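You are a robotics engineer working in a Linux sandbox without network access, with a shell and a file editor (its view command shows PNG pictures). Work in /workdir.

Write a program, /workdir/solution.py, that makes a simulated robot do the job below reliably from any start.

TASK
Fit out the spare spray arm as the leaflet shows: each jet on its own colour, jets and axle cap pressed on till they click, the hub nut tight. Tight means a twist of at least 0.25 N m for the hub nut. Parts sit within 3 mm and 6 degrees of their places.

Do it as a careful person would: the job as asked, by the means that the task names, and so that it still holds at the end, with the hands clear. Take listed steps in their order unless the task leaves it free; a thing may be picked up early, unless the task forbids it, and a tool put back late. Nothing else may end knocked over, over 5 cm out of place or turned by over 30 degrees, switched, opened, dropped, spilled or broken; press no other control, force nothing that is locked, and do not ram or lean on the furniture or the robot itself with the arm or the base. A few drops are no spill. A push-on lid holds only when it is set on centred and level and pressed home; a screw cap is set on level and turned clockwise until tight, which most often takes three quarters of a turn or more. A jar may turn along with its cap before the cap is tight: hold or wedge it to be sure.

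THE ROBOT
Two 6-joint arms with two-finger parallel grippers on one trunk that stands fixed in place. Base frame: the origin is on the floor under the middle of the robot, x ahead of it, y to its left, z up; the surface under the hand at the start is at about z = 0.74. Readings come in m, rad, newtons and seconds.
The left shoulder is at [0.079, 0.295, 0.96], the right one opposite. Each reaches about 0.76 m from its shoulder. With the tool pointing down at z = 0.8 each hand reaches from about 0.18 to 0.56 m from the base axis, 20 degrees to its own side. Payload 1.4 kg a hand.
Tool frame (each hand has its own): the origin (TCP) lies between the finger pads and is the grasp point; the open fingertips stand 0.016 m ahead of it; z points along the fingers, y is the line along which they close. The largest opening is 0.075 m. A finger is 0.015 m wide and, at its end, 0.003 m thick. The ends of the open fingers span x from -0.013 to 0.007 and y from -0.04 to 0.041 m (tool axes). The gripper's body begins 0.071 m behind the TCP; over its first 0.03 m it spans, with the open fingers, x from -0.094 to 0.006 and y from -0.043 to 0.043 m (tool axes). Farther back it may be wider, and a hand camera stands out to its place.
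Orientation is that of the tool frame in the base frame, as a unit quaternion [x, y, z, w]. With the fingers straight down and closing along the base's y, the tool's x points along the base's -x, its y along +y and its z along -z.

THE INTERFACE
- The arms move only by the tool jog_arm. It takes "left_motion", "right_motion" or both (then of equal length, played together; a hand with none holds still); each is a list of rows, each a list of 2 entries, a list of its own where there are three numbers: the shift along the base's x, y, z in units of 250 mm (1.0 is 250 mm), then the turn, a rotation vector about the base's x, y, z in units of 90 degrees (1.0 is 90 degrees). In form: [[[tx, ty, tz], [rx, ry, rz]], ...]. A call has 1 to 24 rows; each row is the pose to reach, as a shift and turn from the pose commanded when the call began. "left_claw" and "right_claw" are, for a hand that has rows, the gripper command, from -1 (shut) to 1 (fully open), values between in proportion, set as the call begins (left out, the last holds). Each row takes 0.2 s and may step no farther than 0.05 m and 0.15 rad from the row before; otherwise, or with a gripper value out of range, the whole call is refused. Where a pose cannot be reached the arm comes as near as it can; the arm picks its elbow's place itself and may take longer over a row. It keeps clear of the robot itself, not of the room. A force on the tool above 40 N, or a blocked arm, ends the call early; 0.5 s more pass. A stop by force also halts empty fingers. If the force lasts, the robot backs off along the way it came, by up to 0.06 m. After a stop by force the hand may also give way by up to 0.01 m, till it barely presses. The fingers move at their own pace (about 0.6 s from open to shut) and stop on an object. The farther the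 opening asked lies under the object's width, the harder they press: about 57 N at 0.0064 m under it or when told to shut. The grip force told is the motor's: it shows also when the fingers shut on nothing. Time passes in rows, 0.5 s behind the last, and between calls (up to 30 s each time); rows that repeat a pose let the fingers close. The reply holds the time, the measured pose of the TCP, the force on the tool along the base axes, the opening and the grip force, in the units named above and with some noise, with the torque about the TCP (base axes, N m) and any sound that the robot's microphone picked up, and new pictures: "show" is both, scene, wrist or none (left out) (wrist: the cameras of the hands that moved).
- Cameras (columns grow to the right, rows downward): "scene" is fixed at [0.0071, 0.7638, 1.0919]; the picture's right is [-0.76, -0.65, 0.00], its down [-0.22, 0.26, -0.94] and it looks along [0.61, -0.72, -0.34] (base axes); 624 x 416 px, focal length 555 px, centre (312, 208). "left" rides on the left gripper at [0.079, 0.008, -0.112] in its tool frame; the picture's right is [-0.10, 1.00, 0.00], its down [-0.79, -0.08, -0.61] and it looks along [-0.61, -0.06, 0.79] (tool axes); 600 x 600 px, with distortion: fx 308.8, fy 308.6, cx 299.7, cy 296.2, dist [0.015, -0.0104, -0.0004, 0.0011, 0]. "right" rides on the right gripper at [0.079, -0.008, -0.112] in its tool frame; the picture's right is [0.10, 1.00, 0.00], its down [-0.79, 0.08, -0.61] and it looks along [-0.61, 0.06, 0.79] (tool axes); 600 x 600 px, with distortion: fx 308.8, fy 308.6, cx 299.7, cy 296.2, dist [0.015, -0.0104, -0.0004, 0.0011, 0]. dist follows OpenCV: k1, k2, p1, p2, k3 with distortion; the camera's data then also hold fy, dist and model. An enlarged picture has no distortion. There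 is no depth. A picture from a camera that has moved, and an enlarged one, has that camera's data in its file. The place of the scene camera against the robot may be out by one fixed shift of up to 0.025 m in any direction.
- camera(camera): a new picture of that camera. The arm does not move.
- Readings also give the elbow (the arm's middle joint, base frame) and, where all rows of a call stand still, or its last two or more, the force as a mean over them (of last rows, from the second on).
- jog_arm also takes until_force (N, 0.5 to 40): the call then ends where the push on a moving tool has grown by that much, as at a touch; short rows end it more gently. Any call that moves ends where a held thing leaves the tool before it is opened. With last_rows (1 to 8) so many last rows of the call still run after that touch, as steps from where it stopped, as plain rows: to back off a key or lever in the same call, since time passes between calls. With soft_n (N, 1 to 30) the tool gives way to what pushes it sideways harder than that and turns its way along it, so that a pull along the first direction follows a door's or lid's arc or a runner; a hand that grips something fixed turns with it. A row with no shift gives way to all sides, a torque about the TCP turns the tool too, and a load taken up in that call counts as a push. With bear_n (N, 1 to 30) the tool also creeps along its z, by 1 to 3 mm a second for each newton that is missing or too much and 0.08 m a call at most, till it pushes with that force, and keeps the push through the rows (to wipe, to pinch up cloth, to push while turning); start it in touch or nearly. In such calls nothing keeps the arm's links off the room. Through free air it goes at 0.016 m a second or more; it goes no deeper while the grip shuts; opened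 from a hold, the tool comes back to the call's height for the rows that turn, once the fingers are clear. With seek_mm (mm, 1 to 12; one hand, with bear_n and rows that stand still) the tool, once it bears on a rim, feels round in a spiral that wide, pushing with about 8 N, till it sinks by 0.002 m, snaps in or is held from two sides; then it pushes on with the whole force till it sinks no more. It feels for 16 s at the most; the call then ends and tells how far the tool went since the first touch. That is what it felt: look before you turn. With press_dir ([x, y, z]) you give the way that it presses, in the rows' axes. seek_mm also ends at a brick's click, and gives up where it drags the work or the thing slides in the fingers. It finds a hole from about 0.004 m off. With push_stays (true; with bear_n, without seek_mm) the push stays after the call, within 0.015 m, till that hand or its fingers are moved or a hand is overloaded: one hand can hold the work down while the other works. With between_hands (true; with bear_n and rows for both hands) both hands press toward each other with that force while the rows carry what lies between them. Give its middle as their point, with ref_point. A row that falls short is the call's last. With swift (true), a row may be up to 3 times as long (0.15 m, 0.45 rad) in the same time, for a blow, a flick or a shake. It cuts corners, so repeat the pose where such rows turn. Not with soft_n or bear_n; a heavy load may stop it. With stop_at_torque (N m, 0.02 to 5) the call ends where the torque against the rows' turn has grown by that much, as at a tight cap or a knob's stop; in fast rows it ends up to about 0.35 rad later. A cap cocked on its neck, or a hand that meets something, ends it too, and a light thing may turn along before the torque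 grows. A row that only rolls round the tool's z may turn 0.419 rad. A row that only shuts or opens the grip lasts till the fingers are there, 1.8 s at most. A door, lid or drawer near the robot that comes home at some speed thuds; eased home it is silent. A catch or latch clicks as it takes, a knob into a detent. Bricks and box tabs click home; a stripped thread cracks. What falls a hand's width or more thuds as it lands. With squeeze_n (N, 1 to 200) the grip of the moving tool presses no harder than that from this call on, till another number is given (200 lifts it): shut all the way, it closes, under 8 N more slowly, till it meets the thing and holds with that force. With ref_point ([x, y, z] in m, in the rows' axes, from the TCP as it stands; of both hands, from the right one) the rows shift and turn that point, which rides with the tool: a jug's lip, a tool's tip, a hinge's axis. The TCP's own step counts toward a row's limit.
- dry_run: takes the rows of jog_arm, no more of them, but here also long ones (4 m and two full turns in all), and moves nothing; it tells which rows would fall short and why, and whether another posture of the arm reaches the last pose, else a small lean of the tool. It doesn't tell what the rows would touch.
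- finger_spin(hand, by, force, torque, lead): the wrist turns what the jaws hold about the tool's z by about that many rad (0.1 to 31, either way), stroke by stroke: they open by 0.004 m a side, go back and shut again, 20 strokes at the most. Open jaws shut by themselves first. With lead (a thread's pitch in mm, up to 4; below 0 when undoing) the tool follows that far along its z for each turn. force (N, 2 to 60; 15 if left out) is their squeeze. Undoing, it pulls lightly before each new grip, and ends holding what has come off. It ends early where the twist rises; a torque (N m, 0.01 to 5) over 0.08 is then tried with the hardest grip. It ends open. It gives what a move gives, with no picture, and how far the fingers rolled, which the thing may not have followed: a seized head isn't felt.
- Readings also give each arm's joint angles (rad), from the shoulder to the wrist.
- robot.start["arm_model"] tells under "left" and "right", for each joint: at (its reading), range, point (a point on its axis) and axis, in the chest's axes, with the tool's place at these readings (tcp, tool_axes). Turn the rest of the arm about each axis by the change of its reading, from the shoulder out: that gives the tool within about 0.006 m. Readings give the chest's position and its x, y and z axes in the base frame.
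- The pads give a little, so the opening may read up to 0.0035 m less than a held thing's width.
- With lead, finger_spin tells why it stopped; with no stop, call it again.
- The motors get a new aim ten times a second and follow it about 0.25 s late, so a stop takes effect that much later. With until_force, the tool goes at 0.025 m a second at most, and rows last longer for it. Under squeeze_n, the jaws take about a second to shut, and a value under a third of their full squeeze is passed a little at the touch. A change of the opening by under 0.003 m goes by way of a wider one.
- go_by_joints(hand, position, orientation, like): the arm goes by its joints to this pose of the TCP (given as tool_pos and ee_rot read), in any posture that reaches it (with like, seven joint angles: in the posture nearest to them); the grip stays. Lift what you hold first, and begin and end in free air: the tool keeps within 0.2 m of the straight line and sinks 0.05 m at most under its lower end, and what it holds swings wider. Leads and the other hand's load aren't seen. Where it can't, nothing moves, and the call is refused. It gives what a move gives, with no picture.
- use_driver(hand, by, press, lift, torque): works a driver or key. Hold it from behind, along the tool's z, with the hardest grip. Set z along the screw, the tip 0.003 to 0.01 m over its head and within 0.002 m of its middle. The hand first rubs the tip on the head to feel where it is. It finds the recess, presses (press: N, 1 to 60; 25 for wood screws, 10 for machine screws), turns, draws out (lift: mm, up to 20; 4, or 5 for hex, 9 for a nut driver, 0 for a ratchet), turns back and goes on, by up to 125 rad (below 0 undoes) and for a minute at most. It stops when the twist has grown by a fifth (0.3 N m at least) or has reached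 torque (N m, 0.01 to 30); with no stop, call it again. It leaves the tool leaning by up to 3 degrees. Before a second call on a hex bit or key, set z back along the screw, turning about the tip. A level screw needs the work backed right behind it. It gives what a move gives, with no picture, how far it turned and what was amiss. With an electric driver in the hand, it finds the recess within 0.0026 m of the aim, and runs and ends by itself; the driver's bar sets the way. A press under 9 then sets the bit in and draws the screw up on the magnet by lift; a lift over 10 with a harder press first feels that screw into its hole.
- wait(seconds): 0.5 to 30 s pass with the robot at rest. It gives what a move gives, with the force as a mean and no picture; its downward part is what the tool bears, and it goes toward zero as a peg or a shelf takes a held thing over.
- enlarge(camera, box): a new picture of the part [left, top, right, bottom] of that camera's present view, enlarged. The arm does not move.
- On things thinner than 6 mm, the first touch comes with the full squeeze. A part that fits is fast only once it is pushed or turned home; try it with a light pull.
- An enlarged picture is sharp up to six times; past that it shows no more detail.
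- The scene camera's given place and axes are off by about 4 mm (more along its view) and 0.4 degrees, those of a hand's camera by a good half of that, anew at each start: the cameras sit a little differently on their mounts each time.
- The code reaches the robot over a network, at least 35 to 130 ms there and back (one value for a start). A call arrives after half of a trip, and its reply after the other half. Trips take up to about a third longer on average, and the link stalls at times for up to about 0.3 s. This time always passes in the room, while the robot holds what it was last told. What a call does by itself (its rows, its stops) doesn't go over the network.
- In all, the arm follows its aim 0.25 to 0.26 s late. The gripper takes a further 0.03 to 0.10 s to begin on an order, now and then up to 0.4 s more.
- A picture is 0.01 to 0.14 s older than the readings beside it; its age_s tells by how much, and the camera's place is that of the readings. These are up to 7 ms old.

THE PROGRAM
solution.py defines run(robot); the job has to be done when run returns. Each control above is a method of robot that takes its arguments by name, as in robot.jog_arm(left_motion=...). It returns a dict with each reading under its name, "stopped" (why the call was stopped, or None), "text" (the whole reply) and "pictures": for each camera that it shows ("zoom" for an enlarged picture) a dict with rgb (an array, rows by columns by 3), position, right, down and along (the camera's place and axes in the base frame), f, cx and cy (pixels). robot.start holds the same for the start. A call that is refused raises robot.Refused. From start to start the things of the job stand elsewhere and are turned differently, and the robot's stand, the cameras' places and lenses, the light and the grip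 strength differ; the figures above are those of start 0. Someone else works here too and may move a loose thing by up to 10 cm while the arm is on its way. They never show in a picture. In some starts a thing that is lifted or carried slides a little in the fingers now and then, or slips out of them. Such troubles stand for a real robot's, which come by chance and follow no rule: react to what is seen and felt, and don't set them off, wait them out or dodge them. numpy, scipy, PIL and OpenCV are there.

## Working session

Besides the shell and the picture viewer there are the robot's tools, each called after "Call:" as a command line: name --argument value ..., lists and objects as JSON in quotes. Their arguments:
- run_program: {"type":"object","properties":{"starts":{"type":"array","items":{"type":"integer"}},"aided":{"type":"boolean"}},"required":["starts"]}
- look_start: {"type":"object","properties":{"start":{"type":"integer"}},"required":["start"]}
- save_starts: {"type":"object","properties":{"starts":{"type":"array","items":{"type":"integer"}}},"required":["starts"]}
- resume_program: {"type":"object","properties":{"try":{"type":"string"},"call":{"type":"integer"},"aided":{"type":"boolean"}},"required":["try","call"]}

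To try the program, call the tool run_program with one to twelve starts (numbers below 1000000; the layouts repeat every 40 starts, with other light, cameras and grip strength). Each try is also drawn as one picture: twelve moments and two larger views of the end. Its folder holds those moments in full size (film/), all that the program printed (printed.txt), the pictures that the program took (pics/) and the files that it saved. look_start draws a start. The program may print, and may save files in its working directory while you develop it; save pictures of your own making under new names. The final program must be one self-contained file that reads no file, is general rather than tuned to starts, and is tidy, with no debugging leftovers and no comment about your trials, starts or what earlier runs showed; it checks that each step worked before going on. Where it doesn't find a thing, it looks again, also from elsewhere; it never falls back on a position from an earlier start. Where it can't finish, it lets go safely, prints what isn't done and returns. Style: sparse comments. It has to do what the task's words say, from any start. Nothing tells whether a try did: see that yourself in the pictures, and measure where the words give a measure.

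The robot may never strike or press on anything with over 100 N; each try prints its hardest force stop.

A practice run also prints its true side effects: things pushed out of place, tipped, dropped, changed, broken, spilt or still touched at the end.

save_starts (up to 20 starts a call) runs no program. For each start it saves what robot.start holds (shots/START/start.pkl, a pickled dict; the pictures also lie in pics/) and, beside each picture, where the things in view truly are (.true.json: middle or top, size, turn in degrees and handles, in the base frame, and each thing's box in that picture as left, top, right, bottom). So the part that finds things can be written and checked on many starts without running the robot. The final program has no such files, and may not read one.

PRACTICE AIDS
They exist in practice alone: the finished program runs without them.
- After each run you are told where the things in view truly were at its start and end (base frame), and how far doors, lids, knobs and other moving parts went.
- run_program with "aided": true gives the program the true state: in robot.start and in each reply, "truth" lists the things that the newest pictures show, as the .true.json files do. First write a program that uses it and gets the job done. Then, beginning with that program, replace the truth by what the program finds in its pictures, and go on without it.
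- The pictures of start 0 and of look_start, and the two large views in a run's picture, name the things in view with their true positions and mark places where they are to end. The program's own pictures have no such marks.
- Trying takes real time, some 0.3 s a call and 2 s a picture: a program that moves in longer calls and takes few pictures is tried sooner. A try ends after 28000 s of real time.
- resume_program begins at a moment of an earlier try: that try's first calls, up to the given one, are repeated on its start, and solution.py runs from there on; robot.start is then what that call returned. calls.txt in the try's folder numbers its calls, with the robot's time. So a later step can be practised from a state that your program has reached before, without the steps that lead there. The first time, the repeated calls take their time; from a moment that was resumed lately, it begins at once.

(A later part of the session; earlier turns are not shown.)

```bash
cd /workdir; cat src/c_vision.py
```

```text
# ---------------------------------------------------------------- pictures

class View:
    """A hand camera's picture together with the pose of the tool that took it."""

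    def __init__(self, picture, tool, mount, gap, gains):
        self.raw = picture["rgb"]
        self.balance(gains)
        self.size = np.array(self.rgb.shape[1::-1])
        self.focal = np.array([picture["f"], picture.get("fy", picture["f"])])
        self.centre = np.array([picture["cx"], picture["cy"]])
        self.dist = np.array(picture.get("dist", np.zeros(5)), float)
        self.gap = gap
        self.mount = mount
        self.set_tool(tool)
        self.hidden = np.zeros(self.rgb.shape[:2], np.uint8)
        root = np.array([(-94, 0, -68), (10, 0, -68), (10, 34, -58)]) * MM
        for sign in 1, -1:
            for piece in FINGER[:5], np.vstack([FINGER[[0, 4, 5]], root]):
                self.hide((piece + [0, gap / 2, 0]) * [1, sign, 1] @ tool[1].T + tool[0], 1.5 * MM)
        self.hide(grid([-0.096, 0.012], [-0.045, 0.045], [-0.064, -0.14]) @ tool[1].T + tool[0], MM)

    def balance(self, gains):
        self.rgb = np.minimum(self.raw * np.float32(gains), 255)

    def set_tool(self, tool):
        self.tool = tool
        self.pos, self.rot = tool[0] + tool[1] @ self.mount[0], tool[1] @ self.mount[1]

    def depth(self, points):
        return (points - self.pos) @ self.rot[:, 2]

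    def scale(self, points):
        """Pixels per metre."""
        return self.focal[0] / np.maximum(self.depth(points), 0.01)

    def project(self, points):
        c = (points - self.pos) @ self.rot
        z = np.maximum(c[..., 2], 0.005)
        x, y = c[..., 0] / z, c[..., 1] / z
        r = np.minimum(x * x + y * y, 2.5)
        k1, k2, p1, p2, k3 = self.dist
        gain = 1 + r * (k1 + r * (k2 + r * k3)) + 2 * (p1 * y + p2 * x).clip(-0.1, 0.1)
        return np.stack([x * gain + p2 * r, y * gain + p1 * r], -1) * self.focal + self.centre

    def on_level(self, pixels, z):
        lens = np.array([[self.focal[0], 0, self.centre[0]], [0, self.focal[1], self.centre[1]], [0, 0, 1]])
        flat = cv2.undistortPoints(np.asarray(pixels, float).reshape(-1, 1, 2), lens, self.dist)[:, 0]
        rays = np.c_[flat, np.ones(len(flat))] @ self.rot.T
        return self.pos + rays * ((z - self.pos[2]) / np.minimum(rays[:, 2:], -1e-3))

    def footprint(self, cell):
        """Grid lines over the part of the table that is seen steeply enough."""
        pixels = grid(*[np.linspace(4, size - 5, 20) for size in self.size])
        points = self.on_level(pixels, TABLE)
        points = np.vstack([points[self.sees(points)], self.pos, self.pos + 0.02])
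        return [np.arange(low, high, cell) for low, high in zip(points.min(0), points.max(0))][:2]

    def from_above(self, xs, ys, z):
        """The picture laid on a level grid, and where it is valid."""
        points = grid(xs, ys, [z]).reshape(len(xs), len(ys), 3)
        return self.sample(self.project(points)), self.sees(points)

    def sees(self, points):
        distance = norm(points - self.pos, axis=-1)
        return (self.shows(self.project(points)) & (self.depth(points) > 0.55 * distance) & ~behind_plate(points, self.pos)
                & (self.pos[2] - points[..., 2] > 0.8 * distance * np.minimum(1, distance / 0.8)))

    def hide(self, points, margin):
        hull = cv2.convexHull(np.round(self.project(points)).astype(np.int32))
        cv2.fillConvexPoly(self.hidden, hull, 1)
        cv2.polylines(self.hidden, [hull], True, 1, 1 + int(2 * margin * self.scale(points.mean(0))))

    def hide_part(self, shape, pos, axis):
        """Masks a part but for what shows through its bore."""
        before = self.hidden.copy()
        self.hide(shape.hull(pos, axis), MM)
        if shape.bore > 5 * MM:
            through = np.ones_like(before)
            for z in 0, shape.height:
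                rim = self.project(circle(shape.bore - 0.8 * MM, z, 24)[0] @ swing(UP, axis).T + pos)
                through &= cv2.fillConvexPoly(0 * before, np.round(rim).astype(np.int32), 1)
            self.hidden = np.where(through, before, self.hidden)

    def without(self, hulls, margin):
        """A copy of the view in which these point hulls are masked."""
        view = copy(self)
        view.hidden = self.hidden.copy()
        for hull in hulls:
            if self.depth(hull).min() > 0.03:
                view.hide(hull, margin)
        return view

    def shows(self, pixels):
        inside = ((pixels > 2) & (pixels < self.size - 3)).all(-1)
        at = np.clip(np.round(pixels), 0, self.size - 1).astype(int)
        return inside & (self.hidden[at[..., 1], at[..., 0]] == 0)

    def sample(self, pixels):
        at = np.clip(pixels, -9, 9999).astype(np.float32).reshape(-1, *pixels.shape[-2:])
        got = cv2.remap(self.rgb, at, None, cv2.INTER_LINEAR, borderMode=cv2.BORDER_REPLICATE)
        return got.reshape(*pixels.shape[:-1], 3)

    def edge_normals(self, points, tangents):
        pixels = self.project(points)
        along = unit(self.project(points + 1e-4 * tangents) - pixels)
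        return pixels, np.c_[-along[:, 1], along[:, 0]]

    def contrast(self, inner, outer, tints):
        """Edge strength, about 1 for a faint edge; where a tint is given, the drop of that tint outward."""
        plain = norm(inner - outer, axis=-1) / (0.25 * np.sqrt((inner + outer).sum(-1) + 120))
        if tints is None:
            return plain
        return np.where(tints.any(1)[:, None], ((inner - outer) * tints[:, None]).sum(-1) / 10, plain)

    def try_shifts(self, points, tangents, tints, doubt, skin=None, kind=None):
        """Shifts across the view, and how well edges and a coloured skin lie on the picture with each."""
        pixels, normals = self.edge_normals(points, tangents)
        scale = np.median(self.scale(points))
        reach = max(3, doubt * scale)
        step = max(1.0, reach / 12)
        shifts = grid(*[np.arange(-int(reach / step), int(reach / step) + 1) * step] * 2)
        at = pixels[:, None] + shifts
        side = normals[:, None] * step
        strength = self.contrast(self.sample(at - side), self.sample(at + side), tints)
        scores = (np.sqrt(strength.clip(0, 12)) * self.shows(at)).mean(0)
        if kind:
            at = self.project(skin)[:, None] + shifts
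            scores *= 0.2 + (likeness(self.sample(at), kind) * self.shows(at)).mean(0)
        return shifts @ self.rot[:, :2].T / scale, scores * (1 - 0.08 * (norm(shifts, axis=1) / reach) ** 2)

    def edge_offsets(self, pixels, normals, tints, reach):
        """How far along each normal the best edge lies, and its strength."""
        steps = np.arange(-reach - 2.5, reach + 2.51, 0.5)
        strip = gaussian_filter1d(self.sample(pixels[:, None] + steps[:, None] * normals[:, None]), 1, axis=1)
        strength = self.contrast(strip[:, 3:-5], strip[:, 5:-3], tints)
        steps = steps[4:-4]
        mid, before, after = strength[:, 1:-1], strength[:, :-2], strength[:, 2:]
        peaks = np.where((mid > before) & (mid >= after), mid, 0)
        pick = np.arange(len(pixels)), (peaks / (1 + (steps[1:-1] / reach) ** 2)).argmax(1)
        bend = np.minimum(before[pick] - 2 * mid[pick] + after[pick], -1e-6)
        return steps[1:-1][pick[1]] + np.clip(0.25 * (before[pick] - after[pick]) / bend, -1, 1), peaks[pick]


class Fit:
    """A rigid model laid on the edges of a view; spread is the doubt in its turn and position along axes."""

    def __init__(self, view, model, pos, rot, spread, reaches, start=None, blur=0.35, axes=np.eye(3)):
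        axes = np.kron(np.eye(2), axes)
        prior = axes / np.square(spread) @ axes.T
        self.pos, self.rot = start or (pos, rot)
        for reach in reaches:
            points, tangents, tints = model((view.pos - self.pos) @ self.rot)
            self.points = points @ self.rot.T + self.pos
            pixels, normals = view.edge_normals(self.points, tangents @ self.rot.T)
            offsets, strength = view.edge_offsets(pixels, normals, tints, reach)
            self.shown = view.shows(pixels)
            trust = np.clip(strength - 0.5, 0, 1) * self.shown
            slope = np.stack([((view.project(self.points + e) - pixels) * normals).sum(1)
                              for e in np.eye(3) * 1e-5], 1) * 1e5
            jacobian = np.c_[np.cross(self.points - self.pos, slope), slope]
            away = np.r_[turn_of(self.rot @ rot.T), self.pos - pos]
            width, misfit = max(blur, reach / 4), offsets
            for _ in range(5):
                weights = trust / (1 + (misfit / width) ** 2) / (3 * width) ** 2
                self.covariance = np.linalg.inv(jacobian.T * weights @ jacobian + prior)
                step = self.covariance @ (jacobian.T @ (weights * offsets) - prior @ away)
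                misfit = offsets - jacobian @ step
            self.pos, self.rot = self.pos + step[3:], turn(step[:3]) @ self.rot
        self.agrees = (trust > 0.3) & (np.abs(misfit) < 2.2 * width)
        self.support = self.agrees.sum() / max(self.shown.sum(), 1)


def fit_part(view, kind, pos, axis, doubt, spread, bore=True, axes=np.eye(3)):
    """Looks for a part within doubt of pos; quality tells how well outline and colour agree."""
    shape, rot, scale = SHAPES[kind], swing(UP, axis), view.scale(pos)
    eye = (view.pos - pos) @ rot
    points, tangents, skin = (p @ rot.T for p in (*shape.edges(eye, bore), shape.skin(eye)))
    deep = min(doubt, 3 * spread[5])
    depths = np.linspace(-deep, deep, 1 + 2 * int(deep * scale * shape.radius / view.depth(pos) / 2))
    trials = []
    for at in pos + unit(pos - view.pos) * (depths - depths.mean())[:, None]:
        shifts, scores = view.try_shifts(points + at, tangents, None, doubt, skin + at, kind)
        scores *= (np.abs((at + shifts - pos) @ axes) / spread[3:] < 4).all(1)
        trials.append((scores.max(), at + shifts[scores.argmax()]))
    start = max(trials, key=lambda t: t[0])[1]
    fine = max(1.5, (0.45 * MM + shape.rough) * scale)
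    fit = Fit(view, lambda eye: (*shape.edges(eye, bore), None), pos, rot, spread,
              (fine + 0.7 * MM * scale, fine + 0.3 * MM * scale, fine, fine), (start, rot),
              max(0.45, shape.rough * scale), axes)
    fit.colour, fit.distinct = looks(view, kind, fit.pos, fit.rot)
    fit.quality = (0.3 + 0.7 * fit.support) * fit.colour * fit.distinct
    return fit


def looks(view, kind, pos, rot):
    """How far a part's place has its colour, and how far it differs from what lies around it, from 0 to 1."""
    shape = SHAPES[kind]
    skin = view.project(shape.skin((view.pos - pos) @ rot) @ rot.T + pos)
    hull, ways = view.project(shape.hull(pos, rot[:, 2])), circle(1, 0, 32)[0][:, :2]
    outline, step = hull[(hull @ ways.T).argmax(0)], ways * (1.2 + 1.2 * MM * view.scale(pos))
    shown = view.shows(outline + step) & view.shows(outline - step)
    if shown.sum() < 8 or not view.shows(skin).any():
        return 0.0, 0.0
    inner, outer = view.sample(outline - step)[shown], view.sample(outline + step)[shown]
    differs = 1 - likeness(outer, kind)
    if kind in ("seal", "bush", "nut", "cap"):
        differs = ramp(norm(np.log((inner + 8) / (outer + 8)), axis=1), 0.08, 0.25)
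    colour = likeness(view.sample(skin)[view.shows(skin)], kind).mean()
    return ramp(colour, 0.05, 0.6) * min(1, 0.5 + shown.mean()), ramp(differs.mean(), 0.3, 0.9)


def best_of(fits, least):
    best = max(fits, key=lambda fit: fit.quality)
    return best if best.quality > least else None


def resting_part(view, kind, middle, levels):
    """A loose part near middle, upright on one of the levels or toppled on the last, or None."""
    shape = SHAPES[kind]
    upright = best_of([fit_part(view, kind, np.r_[middle[:2], z], UP, 0.012, [0.005] * 3 + [0.02, 0.02, 0.003],
                                z == levels[-1]) for z in levels], -1)
    if upright.quality > 0.85:
        return upright
    if upright.quality > 0.3:
        middle = upright.pos
    fits = []
    for tilt, heading in np.vstack([[180, 0]] * (not shape.reversible) + [grid(shape.tilts, np.arange(0, 360, 30))]) * DEG:
        axis = about_z(heading) @ [np.sin(tilt), 0, np.cos(tilt)]
        pos = middle - axis * shape.height / 2
        pos[2] += levels[-1] - shape.hull(pos, axis)[:, 2].min()
        fits.append(fit_part(view, kind, pos, axis, 0.006, [0.15 if tilt < 3 else 0.005] * 3 + [0.02, 0.02, 0.002]))
        fits[-1].quality -= 0.08
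    return best_of([upright] + fits, 0.6)


def held_part(view, kind, pos, axis):
    """A part between the fingers, which may have slid or swung there, or None."""
    tool = view.tool[1]
    fits = [fit_part(view, kind, pos, axis, 0.004, [0.015, 0.05, 0.015, 0.003, 0.0003, 0.003], axes=tool)]
    if fits[0].quality < 0.85:
        half = SHAPES[kind].height / 2
        for angle in np.arange(-36, 37, 12) * DEG:
            swung = turn(tool[:, 1] * angle) @ axis
            fits.append(fit_part(view, kind, pos + (axis - swung) * half, swung, 0.008,
                                 [0.04, 0.1, 0.04, 0.004, 0.0003, 0.004], axes=tool))
            fits[-1].quality -= 0.04
    return best_of(fits, 0.55)


def part_on_post(view, kind, seat, travel):
    """A part that is on a post, at most travel above its seat, or None."""
    fits = [fit_part(view, kind, seat + UP * rise, UP, 0.002, [0.03] * 3 + [0.0005, 0.0005, 0.004], False)
            for rise in np.arange(0, travel + 0.002, 0.003)]
    for fit in fits:
        if SHAPES[kind] is JET:  # it stands on a ring of its own colour
            fit.quality = fit.support * fit.colour
        fit.quality *= norm((fit.pos - seat)[:2]) < 0.003 and fit.pos[2] > seat[2] - 0.004
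    return best_of(fits, 0.6)


def arm_edges(eye, seats):
    """The coloured rings, the dark mouths of bare stubs and hub, and the parts that are on."""
    filled = [seat for seat in seats if seat.filled]
    edges = []
    if all(seat.kind != "nut" for seat in filled):
        edges.append((*circle(MOUTH_RADIUS, HUB_TOP, 40), HUB, TINTS["dark"]))
    for seat in seats:
        if seat.shape is JET:
            toward = np.arctan2(*(eye[:2] - seat.xy)[::-1])
            edges.append((*circle(RING_RADIUS, DECK, toward + np.linspace(-2.1, 2.1, 28)), seat.xy, TINTS[seat.kind]))
            edges.append((*circle(DOT_RADIUS, STUB_TOP, 0 if seat.filled else 12), seat.xy, TINTS["dark"]))
        if seat.filled and seat.kind != "nut":
            points, tangents = seat.shape.edges(eye - np.r_[seat.xy, seat.level], False)
            every = 1 + len(points) // int(3 * seat.shape.radius / MM)
            edges.append((points[::every] + seat.level * UP, tangents[::every], seat.xy, (0, 0, 0)))
    points, tangents, tints = (np.vstack(e) for e in zip(*[(p + np.r_[xy, 0], t, 0 * p + tint)
                                                          for p, t, xy, tint in edges]))
    seen = np.ones(len(points), bool)
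    for seat in filled:
        near = norm(points[:, :2] - seat.xy, axis=1) < 4 * seat.shape.radius
        seen[near] &= ~seat.shape.covers(points[near] - np.r_[seat.xy, seat.level], eye - np.r_[seat.xy, seat.level])
    for xy, radius, top in POSTS:
        seen &= ~behind_post(points - np.r_[xy, 0], eye - np.r_[xy, 0], radius, top - MM)
    return points[seen], tangents[seen], tints[seen]


def fit_arm(view, pos, rot, seats, tilt_doubt):
    """The spray arm near a known pose, or None."""
    model = arm_edges((view.pos - pos) @ rot, seats)
    points, tangents, tints = model[0] @ rot.T + pos, model[1] @ rot.T, model[2]
    shown = view.shows(view.project(points))
    if shown.sum() < 45:
        return None
    shifts, scores = view.try_shifts(points[shown], tangents[shown], tints[shown], 6 * MM)
    fit = Fit(view, lambda eye: model, pos, rot, [tilt_doubt] * 2 + [0.06] + [0.02] * 3,
              (6, 5, 4, 2.5, 1.5, 1.5), (pos + shifts[scores.argmax()], rot))
    return fit if fit.agrees.sum() >= 40 and fit.support > 0.5 else None


def camera_shift(views):
    """How far a hand camera sits off its given place, from the outline of the open fingers."""
    points, tangents = [], []
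    for sign in 1, -1:
        corners = (FINGER + [0, views[0].gap / 2, 0]) * [1, sign, 1]
        for a, b, count in zip(corners, corners[1:], (14, 5, 2, 10, 12)):
            t = (np.arange(count)[:, None] + 1) / (count + 1)
            points.append(a + t * (b - a))
            tangents.append(unit(b - a) + 0 * t)
    points, tangents = np.vstack(points), np.vstack(tangents)
    found = []
    for view in views:
        pos, rot = view.tool
        hidden, view.hidden = view.hidden, 0 * view.hidden
        trials = []
        for at in pos + view.rot[:, 2] * np.arange(-10, 11, 2)[:, None] * MM:
            shifts, scores = view.try_shifts(points @ rot.T + at, tangents @ rot.T, None, 5.5 * MM)
            trials.append((scores.max(), at + shifts[scores.argmax()]))
        start = max(trials, key=lambda t: t[0])[1]
        fit = Fit(view, lambda eye: (points, tangents, None), pos, rot, [1e-5] * 3 + [0.004] * 3,
                  (4, 2.5, 1.5, 1.5), (start, rot))
        found.append((pos - fit.pos) @ rot)
        view.hidden = hidden
    return np.median(found, axis=0)


def ramp(values, zero, one):
    return np.clip((values - zero) / (one - zero), 0, 1)


def likeness(rgb, kind):
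    """How well colours suit a kind of thing, from 0 to 1."""
    logs = np.log(rgb + 8)
    red, yellow, light = logs[..., 0] - logs[..., 1], logs[..., 1] - logs[..., 2], logs.max(-1)
    if kind == "red jet":
        return ramp(red - yellow, 0.28, 0.5) * ramp(red, 0.5, 0.7)
    if kind == "blue jet":
        return ramp(-yellow - red, 0.35, 0.7) * ramp(-yellow, 0.1, 0.3)
    if kind == "yellow jet":
        return ramp(yellow - red, 0.35, 0.55) * ramp(yellow - 2.2 * red, 0, 0.2) * ramp(red, -0.2, -0.1)
    if kind == "washer":
        return ramp(yellow, 0.5, 0.65) * ramp(red - 0.3 * yellow, -0.02, 0.1) * ramp(light, 4.3, 4.8)
    if kind == "disc":
        return ramp(-red, 0.2, 0.45) * ramp(yellow, 0, 0.2)
    if kind == "bush":
        return ramp(red, 0.24, 0.14) * ramp(yellow, -0.03, 0.04) * ramp(yellow, 0.45, 0.3) * ramp(light, 4.6, 5.1)
    if kind == "wood":
        return ramp(red, 0.2, 0.3) * ramp(red - yellow, 0.45, 0.3) * ramp(red - yellow, -0.15, -0.05)
    grey = ramp(np.abs(red), 0.26, 0.14) * ramp(np.abs(yellow), 0.32, 0.2)
    if kind == "nut":
        return grey * ramp(light, 5.35, 5.1)
    if kind in ("seal", "cap"):
        return grey * ramp(light, 4.7, 4.2)
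    return grey


def body_colours(view, pos, rot):
    pixels = view.project(grid([-0.01, 0.01], np.arange(-0.2, 0.201, 0.01), [DECK]) @ rot.T + pos)
    return view.sample(pixels)[view.shows(pixels)]


def white_balance(views, arm):
    """Gains that give the spray arm's body its slightly bluish grey."""
    colours = np.vstack([body_colours(view, *arm) for view in views]) + 8
    gains = [0.97, 1, 1.05] / np.median(colours / colours[:, 1:2], axis=0)
    return np.minimum(gains / gains.min(), 1.4)


def spot_rings(view):
    """Kinds and places, as complex numbers, of coloured rings and jets on a grey ground."""
    kinds, grey = sorted(set(STUB_KINDS)), likeness(view.rgb, "grey")
    tints = cv2.GaussianBlur(np.log(view.rgb + 40) @ np.float32([TINTS[kind] for kind in kinds]).T, (0, 0), 0.7)
    lines = cv2.morphologyEx(tints, cv2.MORPH_TOPHAT, np.ones((7, 7)))
    for i, kind in enumerate(kinds):
        mask = (lines[..., i] >= lines.max(-1).clip(0.13)) | (likeness(view.rgb, kind) > 0.15)
        mask = cv2.dilate(np.uint8(mask & (view.hidden == 0)), np.ones((5, 5)))
        for x, y, w, h, _ in cv2.connectedComponentsWithStats(mask)[2][1:]:
            at = view.on_level([x + w / 2 - 0.5, y + h / 2 - 0.5], TABLE + DECK)[0]
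            ground = grey[max(0, y - 3):y + h + 3, max(0, x - 3):x + w + 3]
            if 0.01 < (max(w, h) - 4) / view.scale(at) < 0.045 and ground.mean() > 0.25:
                yield kind, complex(at[0], at[1])


def spot_arm(view, seats):
    """The spray arm anywhere in a view, found by the pattern of its rings, or None."""
    spots = list(spot_rings(view))
    places = np.array([place for _, place in spots])
    suits = np.array([[kind == wanted for kind, _ in spots] for wanted in STUB_KINDS])
    model, pairs = STUBS[:, 0] + 1j * STUBS[:, 1], np.argwhere(suits)
    guesses = []
    for i, a in pairs:
        for j, b in pairs[pairs[:, 0] > i]:
            gain = (places[a] - places[b]) / (model[i] - model[j])
            if 0.82 < abs(gain) < 1.2:
                origin = places[a] - gain * model[i]
                misses = np.where(suits, np.abs((origin + gain * model)[:, None] - places), 1).min(1)
                guesses.append((np.maximum(0, 1 - (misses / 0.012) ** 2).sum() - 2 * abs(abs(gain) - 1), origin, gain))
    fits = []
    for score, origin, gain in sorted(guesses, key=lambda guess: -guess[0])[:8]:
        deck = view.pos + (np.array([origin.real, origin.imag, TABLE + DECK]) - view.pos) / abs(gain)
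        fit = score > 2.4 and fit_arm(view, deck - DECK * UP, about_z(np.angle(gain)), seats, 0.06)
        if fit and fit.agrees.sum() > 90 and fit.support > 0.75:
            if (likeness(body_colours(view, fit.pos, fit.rot), "grey") - 0.5).sum() > 0:
                fits.append(fit)
    return max(fits, key=lambda fit: fit.agrees.sum() * fit.support, default=None)


def spot_parts(view, allowed, wanted):
    """Kinds and places of round things of the right size and colour; the wanted kind need not look round."""
    cell = 2 * MM
    xs, ys = view.footprint(cell)
    ways = circle(1, 0, 16)[0][:, :2]
    rims = []
    for level in 2, 9, 16:
        top, valid = view.from_above(xs, ys, TABLE + level * MM)
        gx, gy = np.gradient(cv2.GaussianBlur(np.log(top + 16), (0, 0), 0.6), axis=(0, 1))
        xx, xy, yy = (gx * gx).sum(-1), (gx * gy).sum(-1), (gy * gy).sum(-1)
        slopes = np.sqrt(np.abs([c * c * xx + 2 * c * s * xy + s * s * yy for c, s in ways[:8].tolist()]))
        edges = np.sqrt(ramp(slopes - np.roll(slopes, 4, 0), 0.025, 0.3)) * valid
        rims.append(np.array([cv2.dilate(e, np.ones((3, 3))) for e in edges]))
    rims = np.max(rims, axis=0)
    distance = norm(grid(*[np.arange(-19, 20)] * 2), axis=1).reshape(39, 39) * cell
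    zone = allowed(grid(xs, ys)).reshape(len(xs), len(ys))
    for kind, shape in SHAPES.items():
        outline = np.mean([np.roll(rims[i % 8], -np.round(way * (shape.radius - 0.5 * MM) / cell).astype(int), (0, 1))
                           for i, way in enumerate(ways)], axis=0)
        face = (distance < shape.radius - 2 * MM) & (distance > shape.bore + MM)
        around = (distance > shape.radius + 4 * MM) & (distance < shape.radius + 10 * MM)
        suits = cv2.filter2D(likeness(top, kind) * valid, -1, face / face.sum() - 0.4 * around / around.sum())
        score = cv2.GaussianBlur((outline + 0.4 * (kind == wanted)) * suits, (0, 0), 0.8) * zone
        peaks = np.argwhere((score > 0.22) & (score == cv2.dilate(score, np.ones((11, 11)))))
        for i, j in sorted(peaks, key=lambda p: -score[tuple(p)])[:4]:
            yield kind, np.array([xs[i], ys[j]])
```

```bash
cd /workdir; cat src/d_bench.py
```

```text
# ---------------------------------------------------------------- the bench

CELL = 2 * MM
MAP_X, MAP_Y = np.arange(0, 0.95, CELL), np.arange(-0.85, 0.85, CELL)
TRAY_HALF, TRAY_WALL, TRAY_RIM, TRAY_FLOOR, PEDESTAL = np.array([0.15, 0.08]), 3 * MM, 15 * MM, 4 * MM, 12 * MM
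ARM_OUTLINE = np.array([(-15, -213), (15, -213), (29, 0), (15, 213), (-15, 213), (-29, 0)]) * MM


def cells(points):
    at = np.round((points[..., :2] - [MAP_X[0], MAP_Y[0]]) / CELL).astype(int)
    return at[..., 0].clip(0, len(MAP_X) - 1), at[..., 1].clip(0, len(MAP_Y) - 1)


def paint(heights, points, height):
    """Raises a map to height under the hull of the points."""
    hull = cv2.convexHull(np.stack(cells(points)[::-1], 1).astype(np.int32))
    np.maximum(heights, cv2.fillConvexPoly(0 * heights, hull, float(height)), out=heights)


def disc_kernel(radius):
    return cv2.getStructuringElement(cv2.MORPH_ELLIPSE, (2 * round(radius / CELL) + 1,) * 2)


def placed(outline, pose, z=0.0):
    return np.c_[outline, np.full(len(outline), z)] @ pose[1].T + pose[0]


def tray_corners(grow):
    return (TRAY_HALF + grow) * [(1, 1), (-1, 1), (-1, -1), (1, -1)]


def outside_tray(points, tray):
    return (np.abs((points[..., :2] - tray[0][:2]) @ tray[1][:2, :2]) - TRAY_HALF).max(-1)


def tray_edges(grow=0.0):
    corners, t = tray_corners(grow), np.linspace(0.1, 0.9, 16)[:, None, None]
    sides = np.roll(corners, -1, 0) - corners
    flat = np.zeros(3), np.eye(3)
    return (placed((corners + t * sides).reshape(-1, 2), flat, TRAY_RIM - MM),
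            placed(unit(sides + 0 * t).reshape(-1, 2), flat), np.tile(TINTS["tray"], (64, 1)))


class Part:
    """A loose part: where its foot is, which way its axis points, and how sure the sighting was."""

    def __init__(self, kind, pos, axis=UP, weight=1.0):
        self.kind, self.shape, self.pos, self.axis, self.weight = kind, SHAPES[kind], pos, axis, weight
        self.scale = self.regrips = 0
        self.width = self.shape.width

    def middle(self):
        return self.pos + self.axis * self.shape.height / 2

    def hull(self):
        return self.shape.hull(self.pos, self.axis)

    def grip_spot(self, roll=0.0):
        """Where the fingers' lowest corner goes for a grip."""
        if self.axis is UP:
            return self.pos + UP * (abs(np.sin(roll)) * (self.width / 2 + 2 * MM) + MM if roll else self.shape.bite)
        return np.r_[self.middle()[:2], max(self.hull()[:, 2].min() + 2 * MM, self.middle()[2] - 6 * MM)]

    def grip_pose(self, stance):
        return grip_pose(self.grip_spot(stance.roll), *stance)

    def overlaps(self, other):
        return norm((self.middle() - other.middle())[:2]) < 0.9 * (self.shape.radius + other.shape.radius)


class Seat:
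    """A place on the spray arm. A part's foot goes on at height top, slides to stop and ends at foot."""

    def __init__(self, kind, xy, top, foot, thread=0):
        self.kind, self.shape, self.xy, self.top = kind, SHAPES[kind], xy, top
        self.foot, self.stop = foot * MM, (foot + thread) * MM
        self.level = self.stop
        self.clicks = kind == "cap" or self.shape is JET
        self.tried = self.clicked = self.filled = self.done = False

    def point(self, arm, z):
        return arm[0] + arm[1] @ np.r_[self.xy, z]


class Room:
    """A height map, and tray walls that the fingers must not straddle, for judging how closely a hand passes."""

    def __init__(self, heights, walls=()):
        self.heights, self.walls = heights, walls
        self.margins = [(TABLE + cv2.dilate(heights + margin * MM * (heights > 6 * MM), disc_kernel(margin * MM)), weight)
                        for margin, weight in ((0, 6), (2, 1.5), (4, 0.4), (8, 0.1), (16, 0.02))]

    def cost(self, points):
        at = cells(points)
        cost = sum(weight * np.clip((tops[at] - points[..., 2]).max(-1) / MM, 0, 5) for tops, weight in self.margins)
        for tray, inside in self.walls:
            aside = -outside_tray(points, tray) - TRAY_WALL if inside else outside_tray(points, tray)
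            clear = np.maximum(aside, points[..., 2] - TABLE - TRAY_RIM).min(-1)
            cost += np.interp(clear / MM, [-20, -2, 0, 1.5, 3, 7], [80, 12, 5, 2, 0.7, 0])
        return cost

    def level_under(self, points):
        """How high the lowest of the points should pass there."""
        above = points[:, 2] - points[:, 2].min()
        return np.clip((self.margins[-1][0][cells(points)] - above).max(), TABLE + 0.036, TABLE + 0.078)


class Bench:
    """What is known of the things on the table."""

    def __init__(self, calibration):
        self.calibration = calibration
        self.seats = [Seat(kind, xy, STUB_TOP, 18) for kind, xy in zip(STUB_KINDS, STUBS)] + [
            Seat("seal", HUB, HUB_TOP, 20), Seat("bush", HUB, HUB_TOP, 26), Seat("nut", HUB, HUB_TOP, 38, 9),
            Seat("washer", AXLE, AXLE_TOP, 18), Seat("disc", AXLE, AXLE_TOP, 23), Seat("cap", AXLE, AXLE_TOP, 38)]
        self.parts, self.refuted, self.trays = [], [], []
        self.clutter = np.zeros((len(MAP_X), len(MAP_Y)), np.float32)
        self.bare = self.crowded = self.clutter > 0

    def chart(self, views):
        """Maps the bare wood, the trays, the other things in the way and the parts."""
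        self.bare, seen = self.bare & False, self.bare & False
        for view in views:
            top, valid = view.from_above(MAP_X, MAP_Y, TABLE)
            self.bare |= valid & (cv2.blur(likeness(top, "wood"), (3, 3)) > 0.6)
            seen |= valid
        self.trays = [tray for tray in (self.find_tray(seen, side) for side in (1, -1)) if tray]
        for view in views:
            self.refit_trays(view)
        known = self.bare.astype(np.float32)
        for tray in self.trays:
            paint(known, placed(tray_corners(0.008), tray), 1)
        arm = self.calibration.arm_pose()
        paint(known, placed(ARM_OUTLINE * [1.5, 1.03], arm), 1)
        self.clutter[:], self.parts = 0, []
        other = cv2.morphologyEx((known == 0).astype(np.uint8), cv2.MORPH_OPEN, disc_kernel(0.012))
        depth = cv2.distanceTransform(other, cv2.DIST_L2, 5) * CELL
        self.crowded = cv2.dilate((depth > 0.04).astype(np.uint8), disc_kernel(0.03)) > 0
        sightings = [part for view in views for part in self.sightings(view)]
        for part in sightings:
            same = [p for p in sightings if p.kind == part.kind and p.overlaps(part)]
            best = max(same, key=lambda p: p.weight * p.scale)
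            self.parts.append(Part(part.kind, best.pos, UP, sum(sorted(p.weight for p in same)[-2:]) / 2))
        self.thin_out()
        for part in self.parts:
            if part.weight > 0.4:
                paint(known, part.pos + circle(part.shape.radius + 0.008, 0, 12)[0], 1)
        # Behind the spray arm stand the leaflet and the wall; elsewhere lie only low things.
        tallest = np.where(MAP_X > arm[0][0] + 0.13, 0.3, 0.06)[:, None]
        self.clutter[:] = np.minimum(0.02 + 2 * depth, tallest) * other * (known == 0)

    def find_tray(self, seen, side):
        evidence = np.where(self.bare, -1.0, seen)
        arm = self.calibration.arm_pose()[0]
        places = grid(np.arange(-0.2, 0.15, 0.004), side * np.arange(0.2, 0.52, 0.004), [0]) + arm
        best = 0.9, None
        for yaw in np.arange(-30, 31, 2) * DEG:
            inner, outer = (evidence[cells(places[:, None] + tray_edges(grow)[0] @ about_z(yaw).T)].mean(1)
                            for grow in (-0.009, 0.005))
            score = inner - outer
            best = max(best, (score.max(), (places[score.argmax()], about_z(yaw))), key=lambda t: t[0])
        return best[1]

    def refit_trays(self, view):
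        for i, (pos, rot) in enumerate(self.trays):
            reach = 6 * MM * min(view.scale(pos), 1800)
            fit = Fit(view, lambda eye: tray_edges(), pos, rot, [1e-5, 1e-5, 0.03, 0.005, 0.005, 1e-5],
                      (reach + 2, reach / 2 + 1.5, 2.5, 2), blur=0.7)
            if fit.agrees.sum() > 15 and fit.support > 0.6:
                self.trays[i] = fit.pos, fit.rot

    def in_tray(self, pos):
        return any(outside_tray(pos, tray) < 0 for tray in self.trays)

    def walls_near(self, part):
        """The trays with a wall close to a part, and whether it lies inside them."""
        gaps = [outside_tray(part.middle(), tray) for tray in self.trays]
        return [(tray, gap < 0) for tray, gap in zip(self.trays, gaps) if abs(gap) < part.shape.radius + 0.03]

    def walls_before(self, view, pos):
        """Point hulls of the pieces of tray wall that may hide a part's foot."""
        for origin, rot in self.trays:
            at, eye = ((point[:2] - origin[:2]) @ rot[:2, :2] for point in (pos, view.pos))
            for axis, sign in grid([0, 1], [1, -1]):
                wall = sign * (TRAY_HALF[axis] - TRAY_WALL / 2)
                if (at[axis] - wall) * (eye[axis] - wall) < 0 and abs(at[axis] - wall) < 0.05:
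                    spans = list(np.clip(at + [[-0.05], [0.05]], -TRAY_HALF, TRAY_HALF).T)
                    spans[axis] = wall - TRAY_WALL / 2, wall + TRAY_WALL / 2
                    yield grid(*spans, [TRAY_FLOOR, TRAY_RIM]) @ rot.T + origin

    def floor(self, pos):
        deck = np.float32(placed(ARM_OUTLINE, self.calibration.arm_pose())[:, :2])
        on_deck = cv2.pointPolygonTest(deck, pos[:2].tolist(), False) > 0
        return TABLE + (DECK if on_deck else TRAY_FLOOR * self.in_tray(pos))

    def rests(self, kind, pos):
        """The heights at which a part's foot may rest there, the likeliest first."""
        return [TABLE + PEDESTAL] * (kind in ("seal", "washer") and self.in_tray(pos)) + [self.floor(pos)]

    def fixtures(self):
        """Point hulls of what stands up from the spray arm."""
        arm = self.calibration.arm_pose()
        hulls = [seat.shape.hull(seat.point(arm, seat.level), UP) for seat in self.seats if seat.filled]
        posts = [(xy, RING_RADIUS, DECK) for xy in STUBS] + [(xy, 4 * MM, STUB_TOP) for xy in STUBS]
        for xy, radius, top in *posts, *POSTS, (HUB, 23 * MM, 20 * MM):
            hulls.append(np.vstack([placed(circle(radius, 0, 12)[0][:, :2] + xy, arm, z) for z in (DECK, top)]))
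        return hulls

    def find_resting(self, view, kind, middle):
        fit = resting_part(view.without(self.walls_before(view, middle), MM), kind, middle, self.rests(kind, middle))
        return fit and Part(kind, fit.pos, UP if fit.rot[2, 2] > np.cos(8 * DEG) else fit.rot[:, 2], fit.quality**2)

    def mistaken(self, view, part):
        """Whether a doubtful part is more like another kind of its size."""
        rivals = (self.find_resting(view, kind, part.middle()) for kind, shape in SHAPES.items()
                  if kind != part.kind and abs(shape.radius - part.shape.radius) < MM)
        return part.weight < 0.75 and any(rival and rival.weight > part.weight for rival in rivals)

    def sightings(self, view, wanted=None):
        """The loose parts in a view; the wanted kind is found however it lies."""
        view, parts = view.without(self.fixtures(), 3 * MM), []
        for kind, xy in spot_parts(view, lambda xy: ~self.crowded[cells(xy)] & (xy[:, 0] > PLATE_HALF[0]), wanted):
            foot = np.r_[xy, self.rests(kind, xy)[0]]
            fit = fit_part(view.without(self.walls_before(view, foot), 0), kind, foot, UP, 0.005, [0.01] * 5 + [0.002],
                           foot[2] == self.floor(xy))
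            part = Part(kind, fit.pos, UP, fit.quality**2)
            if kind == wanted and fit.quality < 0.75:
                part = self.find_resting(view, kind, foot) or part
            if part.weight > 0.2:
                part.scale = view.scale(fit.pos) * fit.shown.mean() ** 2
                part.weight /= 1 + sum(other.kind == kind and other.overlaps(part) for other in self.refuted)
                parts.append(part)
        return parts

    def refute(self, part):
        self.parts.remove(part)
        self.refuted.append(part)

    def still_wanted(self, kind):
        return sum(seat.kind == kind and not seat.filled for seat in self.seats)

    def scan(self, view, wanted):
        """Brings the trays and parts up to date with a new view."""
        self.refit_trays(view)
        fresh = sorted(self.sightings(view, wanted), key=lambda p: -p.weight)
        for part in self.parts:
            same = [p for p in fresh if p.kind == part.kind and norm(p.middle() - part.middle()) < 0.018]
            fresh = [p for p in fresh if p not in same]
            in_plain_view = view.sees(part.middle() + circle(part.shape.radius + 0.008, 0, 12)[0]).all()
            if same and in_plain_view and view.scale(part.pos) > 900:
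                part.pos = part.pos + (same[0].middle() - part.middle()) * [1, 1, 0]
                part.weight = max(part.weight, 0.8 * same[0].weight)
            elif not same and in_plain_view and view.scale(part.pos) > 900:
                part.weight *= 0.5
        for part in fresh:
            part.weight *= 0.8 * min(1, part.scale / 900)
        self.parts += fresh
        self.thin_out()

    def thin_out(self):
        """Of sightings in one place only the likeliest stays; a ring outranks what shows in its bore."""
        def rank(part):
            return -part.weight * (0.7 if part.kind == "cap" else 1) * (1 if self.still_wanted(part.kind) else 0.2)

        kept = []
        for part in sorted(self.parts, key=rank):
            if part.weight > 0.12 and not any(part.overlaps(other) for other in kept):
                kept.append(part)
        self.parts = kept

    def heights(self, without=None, rim=TRAY_RIM):
        heights = self.clutter.copy()
        for tray in self.trays:
            outer, inner = placed(tray_corners(0), tray), placed(tray_corners(-0.005), tray)
            paint(heights, inner, TRAY_FLOOR)
            for i in range(4):
                paint(heights, np.vstack([outer[[i - 1, i]], inner[[i - 1, i]]]), rim)
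        hulls = [part.hull() for part in self.parts if part is not without and part.weight > 0.3]
        for hull in hulls + self.fixtures() + [placed(ARM_OUTLINE, self.calibration.arm_pose(), DECK)]:
            paint(heights, hull, hull[:, 2].max() - TABLE)
        return heights

    def room(self):
        return Room(self.heights())

    def room_round(self, part):
        walls = self.walls_near(part)
        return Room(self.heights(part, 0 if walls else TRAY_RIM), walls)

    def room_at(self, seat):
        """The room without the seat's own post and what lies under the seat."""
        heights = self.heights()
        own = 0 * heights
        paint(own, seat.point(self.calibration.arm_pose(), 0) + circle(0.03, 0, 24)[0], 1)
        paint(own, placed(ARM_OUTLINE * 1.1, self.calibration.arm_pose()), 0.5)
        return Room(np.where((own == 1) | (own > 0) & (heights < DECK + MM), 0, heights))

    def free_spots(self, hands, without=None):
        """Bare places between the trays for setting a part down, the best first."""
        free = (self.heights(without) == 0) & self.bare
        space = cv2.distanceTransform(free.astype(np.uint8), cv2.DIST_L2, 5) * CELL
        spots = grid(np.arange(-0.15, 0.13, 0.01), np.arange(-0.26, 0.261, 0.01), [0]) + self.calibration.arm_pose()[0]
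        spots = spots[(space[cells(spots)] > 0.03) & (spots[:, 0] > 0.26)]
        costs = -3 * np.minimum(space[cells(spots)], 0.065)
        for hand in hands:
            costs += np.abs(hand.distance(spots) - 0.38) ** 2 * 4
        best = []
        for spot in spots[np.argsort(costs)]:
            if len(best) < 6 and all(norm(spot - other) > 0.04 for other in best):
                best.append(spot)
        return best
```

```bash
cd /workdir; cat src/e_hand.py
```

```text
# ---------------------------------------------------------------- arms

class Setback(Exception):
    """A step did not work out."""


class Calibration:
    """Kalman filter over the errors of both robot arms and the spray arm's place on the table."""

    def __init__(self):
        self.state = np.r_[ERROR_MEAN, ERROR_MEAN, 0.5, 0, 0]
        self.covariance = np.diag(np.r_[ERROR_SPREAD, ERROR_SPREAD, 1, 1, 3] ** 2)

    @staticmethod
    def span(side):
        return slice(0, 15) if side > 0 else slice(15, 30)

    def errors(self, side):
        return self.state[self.span(side)]

    def arm_pose(self, state=None):
        x, y, yaw = (self.state if state is None else state)[30:]
        return np.array([x, y, TABLE]), about_z(yaw)

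    def loosen_arm(self, shift):
        self.covariance[30:, 30:] += np.diag([shift, shift, 4 * shift]) ** 2

    def update(self, side, reading, view, fit):
        """Takes in a sighting of the spray arm; returns its pose as that hand now finds it."""
        seen_pos, seen_rot = (fit.pos - view.tool[0]) @ view.tool[1], view.tool[1].T @ fit.rot

        def misfit(state):
            pos, rot = true_pose(*reading, side, state[self.span(side)])
            arm_pos, arm_rot = self.arm_pose(state)
            return np.r_[turn_of(rot @ seen_rot @ arm_rot.T), pos + rot @ seen_pos - arm_pos]

        for moved in 0, 0.004, 0.1:
            self.loosen_arm(moved)
            state = self.state.copy()
            state[32] += wrap(np.arctan2(fit.rot[1, 0], fit.rot[0, 0]) - state[32])
            for _ in range(2):
                left = misfit(state)
                slope = np.stack([(misfit(state + e) - left) * 1e5 for e in np.eye(33) * 1e-5], 1)
                play = slope[:, self.span(side)][:, :6] * BACKLASH
                noise = 2 * fit.covariance + play @ play.T + np.diag([1e-3] * 3 + [3e-4] * 3) ** 2
                weight = np.linalg.inv(slope @ self.covariance @ slope.T + noise)
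                surprise = left + slope @ (self.state - state)
                gain = self.covariance @ slope.T @ weight
                state = self.state - gain @ surprise
            if surprise @ weight @ surprise < 25:
                break
        keep = np.eye(33) - gain @ slope
        self.state, self.covariance = state, keep @ self.covariance @ keep.T + gain @ noise @ gain.T
        left = misfit(state)
        left -= 2 * fit.covariance @ np.linalg.solve(noise, left)
        pos, rot = self.arm_pose()
        return pos + left[3:], turn(left[:3]) @ rot


Stance = namedtuple("Stance", "yaw lean slide roll", defaults=(0.0, 0.0))


def grip_pose(spot, yaw, lean, slide=0.0, roll=0.0):
    """The tool's pose for a grip round the plumb line through spot, its lowest corner at that height."""
    rot = tool_rotation(yaw, lean) @ about_z(roll)
    if lean >= 0:
        corner, short = FINGER[3] * [1, 0, 1], np.interp(lean / DEG, [0, 20, 35, 45], [6.9, 3.5, 1, 0])
    else:
        corner, short = FINGER[1], np.interp(lean / DEG, [-35, -20, 0], [0, -3.5, -7.2])
    return spot + about_z(yaw)[:, 0] * (slide - short * MM) - rot @ corner, rot


def pad_rise(lean, slide):
    """How far above its lowest corner a pad may begin to bear on the part."""
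    pos, rot = grip_pose(np.zeros(3), 0, lean, slide)
    along, _, up = (FINGER[[4, 3, 1, 0]] @ rot.T + pos).T
    along[[0, 3]] = min(along[0], along[1] - 1e-6), max(along[3], along[2] + 1e-6)
    return np.interp([-2 * MM, 2 * MM], along, up).max()


def raised(pose, by):
    return pose[0] + UP * by, pose[1]


class Hand:
    """One arm. Its poses are true ones unless they are called motor poses."""

    def __init__(self, robot, name, calibration):
        self.robot, self.name, self.calibration = robot, name, calibration
        self.side = 1 if name == "left" else -1
        self.sounds = ""
        self.read(robot.start)
        self.command = self.reading
        self.camera_shift, self.gains = np.zeros(3), np.ones(3)
        self.mounts = []
        self.load = None
        self.wide = self.view_of(robot.start["pictures"][name])

    def read(self, reply):
        def get(key):
            return np.array(reply[f"{self.name}_{key}"])

        self.reply = reply
        self.reading = get("tool_pos"), Rotation.from_quat(get("ee_rot")).as_matrix()
        self.force, self.moment = get("contact_force"), get("moment")
        self.gap = float(get("finger_gap"))
        self.sounds += " ".join(line for line in reply["text"].splitlines() if line.startswith("heard"))

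    def pose(self):
        return true_pose(*self.reading, self.side, self.calibration.errors(self.side))

    def at(self, point):
        pos, rot = self.pose()
        return pos + rot @ point

    def motor(self, pos, rot):
        return motor_pose(pos, rot, self.side, self.calibration.errors(self.side))

    def leeway(self, pos, rot):
        return leeway(*self.motor(pos, rot), self.side)

    def strain(self, *poses):
        """The cost of coming near the arm's limits; infinite beyond them."""
        slack, stop, gap = np.min([self.leeway(*pose) for pose in poses], axis=0)
        return (np.interp(slack / MM, [0.3, 3, 7, 35], [2.5, 0.7, 0.25, 0], np.inf)
                + np.interp(stop, [0, 0.1], [0.3, 0], np.inf) + np.interp(gap / MM, [0, 10, 25], [4, 0.6, 0], np.inf))

    def distance(self, point):
        return norm((point - shoulder(self.side))[..., :2], axis=-1)

    def outline(self, gaps):
        """Points on the fingers, the gripper's body and its camera, in the tool's frame."""
        fingers = [(x, sign * (gap / 2 / MM + np.interp(z, [-45, -12, 16], [20, 7, 2.5])), z)
                   for z in (15.9, 13, 10.5, 8, 5.5, 3, 0, -3, -8, -16, -25, -35, -45) for gap in gaps for sign in (1, -1)
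                   for x in np.linspace(-7.7 + 0.8 * (z - 15.9), 6.4, 5)]
        body = np.vstack([grid(np.linspace(-94, 8, 7), np.linspace(-half, half, 7), [z]) for half, z in ((60, -60), (45, -100))])
        motor = grid([-76, -44, -12], [-32, 0, 32], [-135, -170, -200])
        pos, rot = self.mount()
        camera = (grid(*[np.linspace(-12.5, 12.5, 4)] * 3) - [0, 0, 12]) * MM @ rot.T + pos
        return np.vstack([np.vstack([fingers, body, motor]) * MM, camera])

    def carried(self):
        """The load in the base frame."""
        return Part(self.load.kind, self.at(self.load.pos), self.pose()[1] @ self.load.axis)

    def holds(self):
        return self.load is not None and self.gap > 0.6 * self.load.width

    def view_of(self, picture):
        pos, rot = self.reading
        axes = Rotation.from_matrix(np.array([picture[k] for k in ("right", "down", "along")]).T).as_matrix()
        self.mounts.append(np.r_[(picture["position"] - pos) @ rot, turn_of(rot.T @ axes)])
        self.reading = pos, axes @ self.mount()[1].T
        view = View(picture, self.pose(), self.mount(), self.gap, self.gains)
        view.hand, view.reading = self, self.reading
        return view

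    def mount(self):
        mount = np.median(self.mounts[:40], axis=0)
        return mount[:3] + self.camera_shift, turn(mount[3:])

    def correct(self, view):
        """Brings an older view up to the present calibration."""
        view.mount = self.mount()
        view.balance(self.gains)
        view.set_tool(true_pose(*view.reading, self.side, self.calibration.errors(self.side)))
        return view

    def look(self):
        return self.view_of(self.robot.camera(camera=self.name)["pictures"][self.name])

    def look_closely(self, point, radius):
        self.wide.set_tool(self.pose())
        half = int(np.clip(radius * self.wide.scale(point), 50, 200))
        middle = np.clip(self.wide.project(point), half, self.wide.size - half).astype(int)
        box = np.r_[middle - half, middle + half].tolist()
        return self.view_of(self.robot.enlarge(camera=self.name, box=box)["pictures"]["zoom"])

    def rows(self, poses):
        return [[((p - self.command[0]) / 0.25).tolist(), (turn_of(r @ self.command[1].T) * 2 / np.pi).tolist()]
                for p, r in poses]

    def play(self, poses, opening=None, **options):
        """Runs through motor poses; returns why it was stopped, or None."""
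        if opening is not None:
            options[self.name + "_claw"] = float(np.clip(opening / 0.0375 - 1, -1, 1))
        for i in range(0, len(poses), 24):
            batch = poses[i:i + 24]
            try:
                self.read(self.robot.jog_arm(**{self.name + "_motion": self.rows(batch)}, **options))
            except self.robot.Refused as refusal:
                raise Setback(f"a move was refused: {refusal}") from refusal
            stopped = self.reply["stopped"] or ("out of reach" if "out of reach" in self.reply["text"] else None)
            self.command = self.reading if stopped or "bear_n" in options else batch[-1]
            if stopped:
                return stopped
        return None

    def glide(self, goals, step=0.03, swivel=0.12, **options):
        """Straight moves from one motor pose to the next."""
        return self.play([pose for start, end in zip([self.command] + goals, goals)
                          for pose in pace(start, end, self.side, step, swivel)], **options)

    def go(self, *poses, **options):
        """Straight moves that begin in free air."""
        if (norm(self.reading[0] - self.command[0]) > 5 * MM
                or norm(turn_of(self.reading[1] @ self.command[1].T)) > 1.5 * DEG):
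            self.command = self.reading
        stopped = self.glide([self.motor(*pose) for pose in poses], **options)
        self.check_load()
        if stopped and norm(self.pose()[0] - poses[-1][0]) > 6 * MM:
            raise Setback(f"the {self.name} hand was stopped: {stopped}")

    def check_load(self):
        if self.load and not self.holds():
            raise Setback(f"the {self.load.kind} is not in the fingers")

    def shift(self, by, **options):
        return self.glide([(self.command[0] + by, self.command[1])], **options)

    def grip(self, opening, **options):
        return self.play([self.command], opening, **options)

    def sag(self):
        """How far the tool is held up above its command."""
        return self.reading[0][2] - self.command[0][2]

    def bears(self, force=7):
        push, sag = self.force[2], self.sag() / MM
        return push > force and sag > 3 or push > force + 5 and sag > 1.5 or sag > force + 2

    def lower(self, point, goal, step, force=7, until=None):
        """Sinks a point of the tool's frame to goal in short steps; False if it is held up before."""
        for _ in range(60):
            miss = goal - self.at(point)
            if miss[2] > -0.7 * MM or until and until():
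                return True
            if self.bears(force) or self.shift(np.r_[0.6 * miss[:2].clip(-0.004, 0.004), max(miss[2], -step)]):
                break
        return False

    def ease_off(self):
        if self.sag() > 3 * MM or self.bears():
            self.shift(self.reading[0] - self.command[0] + UP * (0.2 * self.sag() - 1.5 * MM))

    def nearest_in_reach(self, pos, rot, slack=0.002, gap=0.012):
        outward = about_z(bearing(pos, self.side))[:, 0]
        for _ in range(2):
            pos = pos - outward * max(0, slack - self.leeway(pos, rot)[0])
        for by in np.arange(0, 0.13, 0.005):
            for way in AHEAD, outward, -outward:
                if (self.leeway(pos + by * way, rot) > [0, 0, gap]).all():
                    return pos + by * way, rot
        return pos, rot

    def route(self, goal, room):
        """Poses that lead up, round the shoulder over what is in the way and down to goal."""
        points = self.outline([max(self.gap, 0.03)])
        if self.load:
            points = np.vstack([points, self.load.hull()])
        ends = self.pose(), goal
        states = np.array([[bearing(pos, self.side), self.distance(pos), pos[2], *yaw_and_lean(rot)] for pos, rot in ends])
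        states[:, 3] = states[:, 0] + wrap(states[:, 3] - states[:, 0])
        count = 2 + int(max(norm(goal[0] - ends[0][0]) / 0.025, norm(states[1, 3:] - states[0, 3:]) / 0.11))
        routes = []
        for bow in 0, 0.04, 0.08, 0.13, 0.2:
            poses = []
            for t in np.linspace(0, 1, count):
                heading, radius, z, yaw, lean = states[0] + t * (states[1] - states[0])
                pos = shoulder(self.side) * [1, 1, 0] + about_z(heading) @ [radius - bow * np.sqrt(4 * t * (1 - t)), 0, z]
                poses.append((pos, tool_rotation(yaw, lean)))
            poses[0], poses[-1] = ends
            clouds = [points @ rot.T + pos for pos, rot in poses]
            level = max(room.level_under(cloud) for cloud in clouds)
            lifts = [max(0, level - cloud[:, 2].min()) for cloud in clouds]
            costs = [room.cost(cloud + UP * lift) for cloud, lift in zip(clouds, lifts)]
            routes.append((max(costs) + bow, [raised(pose, lift) for pose, lift in zip(poses, lifts)]))
            if max(costs) <= max(costs[0], costs[-1]):
                break
        poses = min(routes, key=lambda r: r[0])[1]
        slacks = np.linspace(*[np.clip(self.leeway(*pose)[0], 0.001, 0.05) ** 0.5 for pose in (poses[0], poses[-1])], count) ** 2
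        return [self.nearest_in_reach(*pose, slack, 0.02) for pose, slack in zip(poses, slacks)] + [goal]

    def travel(self, goal, room, **options):
        self.go(*self.route(goal, room), **options)

    def vantage(self, point, height, room, aside=0.0):
        """A pose from which the camera has a clear view of a point on the table, or None."""
        yaw, points = bearing(point, self.side) + aside, self.outline([0.075])
        best = 0.8, None
        for slant, off_axis in grid(np.arange(-20, 53, 8), [14, 7]) * DEG:
            eye = point + height * (UP - np.tan(slant) * about_z(yaw)[:, 0])
            rot = tool_rotation(yaw, slant - off_axis)
            pos = eye - rot @ self.mount()[0]
            cost = 0.8 * (slant - 21 * DEG) ** 2 - 0.1 * off_axis + self.strain((pos, rot))
            if cost < best[0] and eye[0] > 0.195 and not room.cost(points @ rot.T + pos):
                best = cost, (pos, rot)
        return best[1]

    def stances(self, spot, gaps, room, leans, yaws=None, slides=(0.0,), roll=0.0, rise=0.02,
                pose_of=grip_pose, drawback=lambda stance: 0):
        """For each lean the best way to stand at spot, as (cost, stance), the best first."""
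        heading, points = bearing(spot, self.side), self.outline(gaps)
        yaws = heading + np.arange(-110, 111, 10) * DEG if yaws is None else np.array(yaws)
        turns = np.array([about_z(yaw).T for yaw in yaws])
        found = []
        for lean in leans:
            options, best = [], (np.inf, None)
            for slide in slides:
                pos, rot = pose_of(spot, 0, lean, slide, roll)
                costs = (room.cost((points @ rot.T + pos - spot) @ turns + spot) + drawback(Stance(yaws, lean, slide))
                         + 0.4 * wrap(yaws - 0.7 * heading) ** 2 + 4 * (lean - 8 * DEG) ** 2)
                options += [(cost, Stance(yaw, lean, slide, roll)) for cost, yaw in zip(costs, yaws)]
            for cost, stance in sorted(options):
                if cost > best[0]:
                    break
                pose = pose_of(spot, *stance)
                if (leeway(*pose, self.side) > [-0.03, -0.15, -0.035]).all():
                    best = min(best, (cost + self.strain(pose, raised(pose, rise)), stance), key=lambda b: b[0])
            found += [best] * (best[1] is not None)
        return sorted(found)
```

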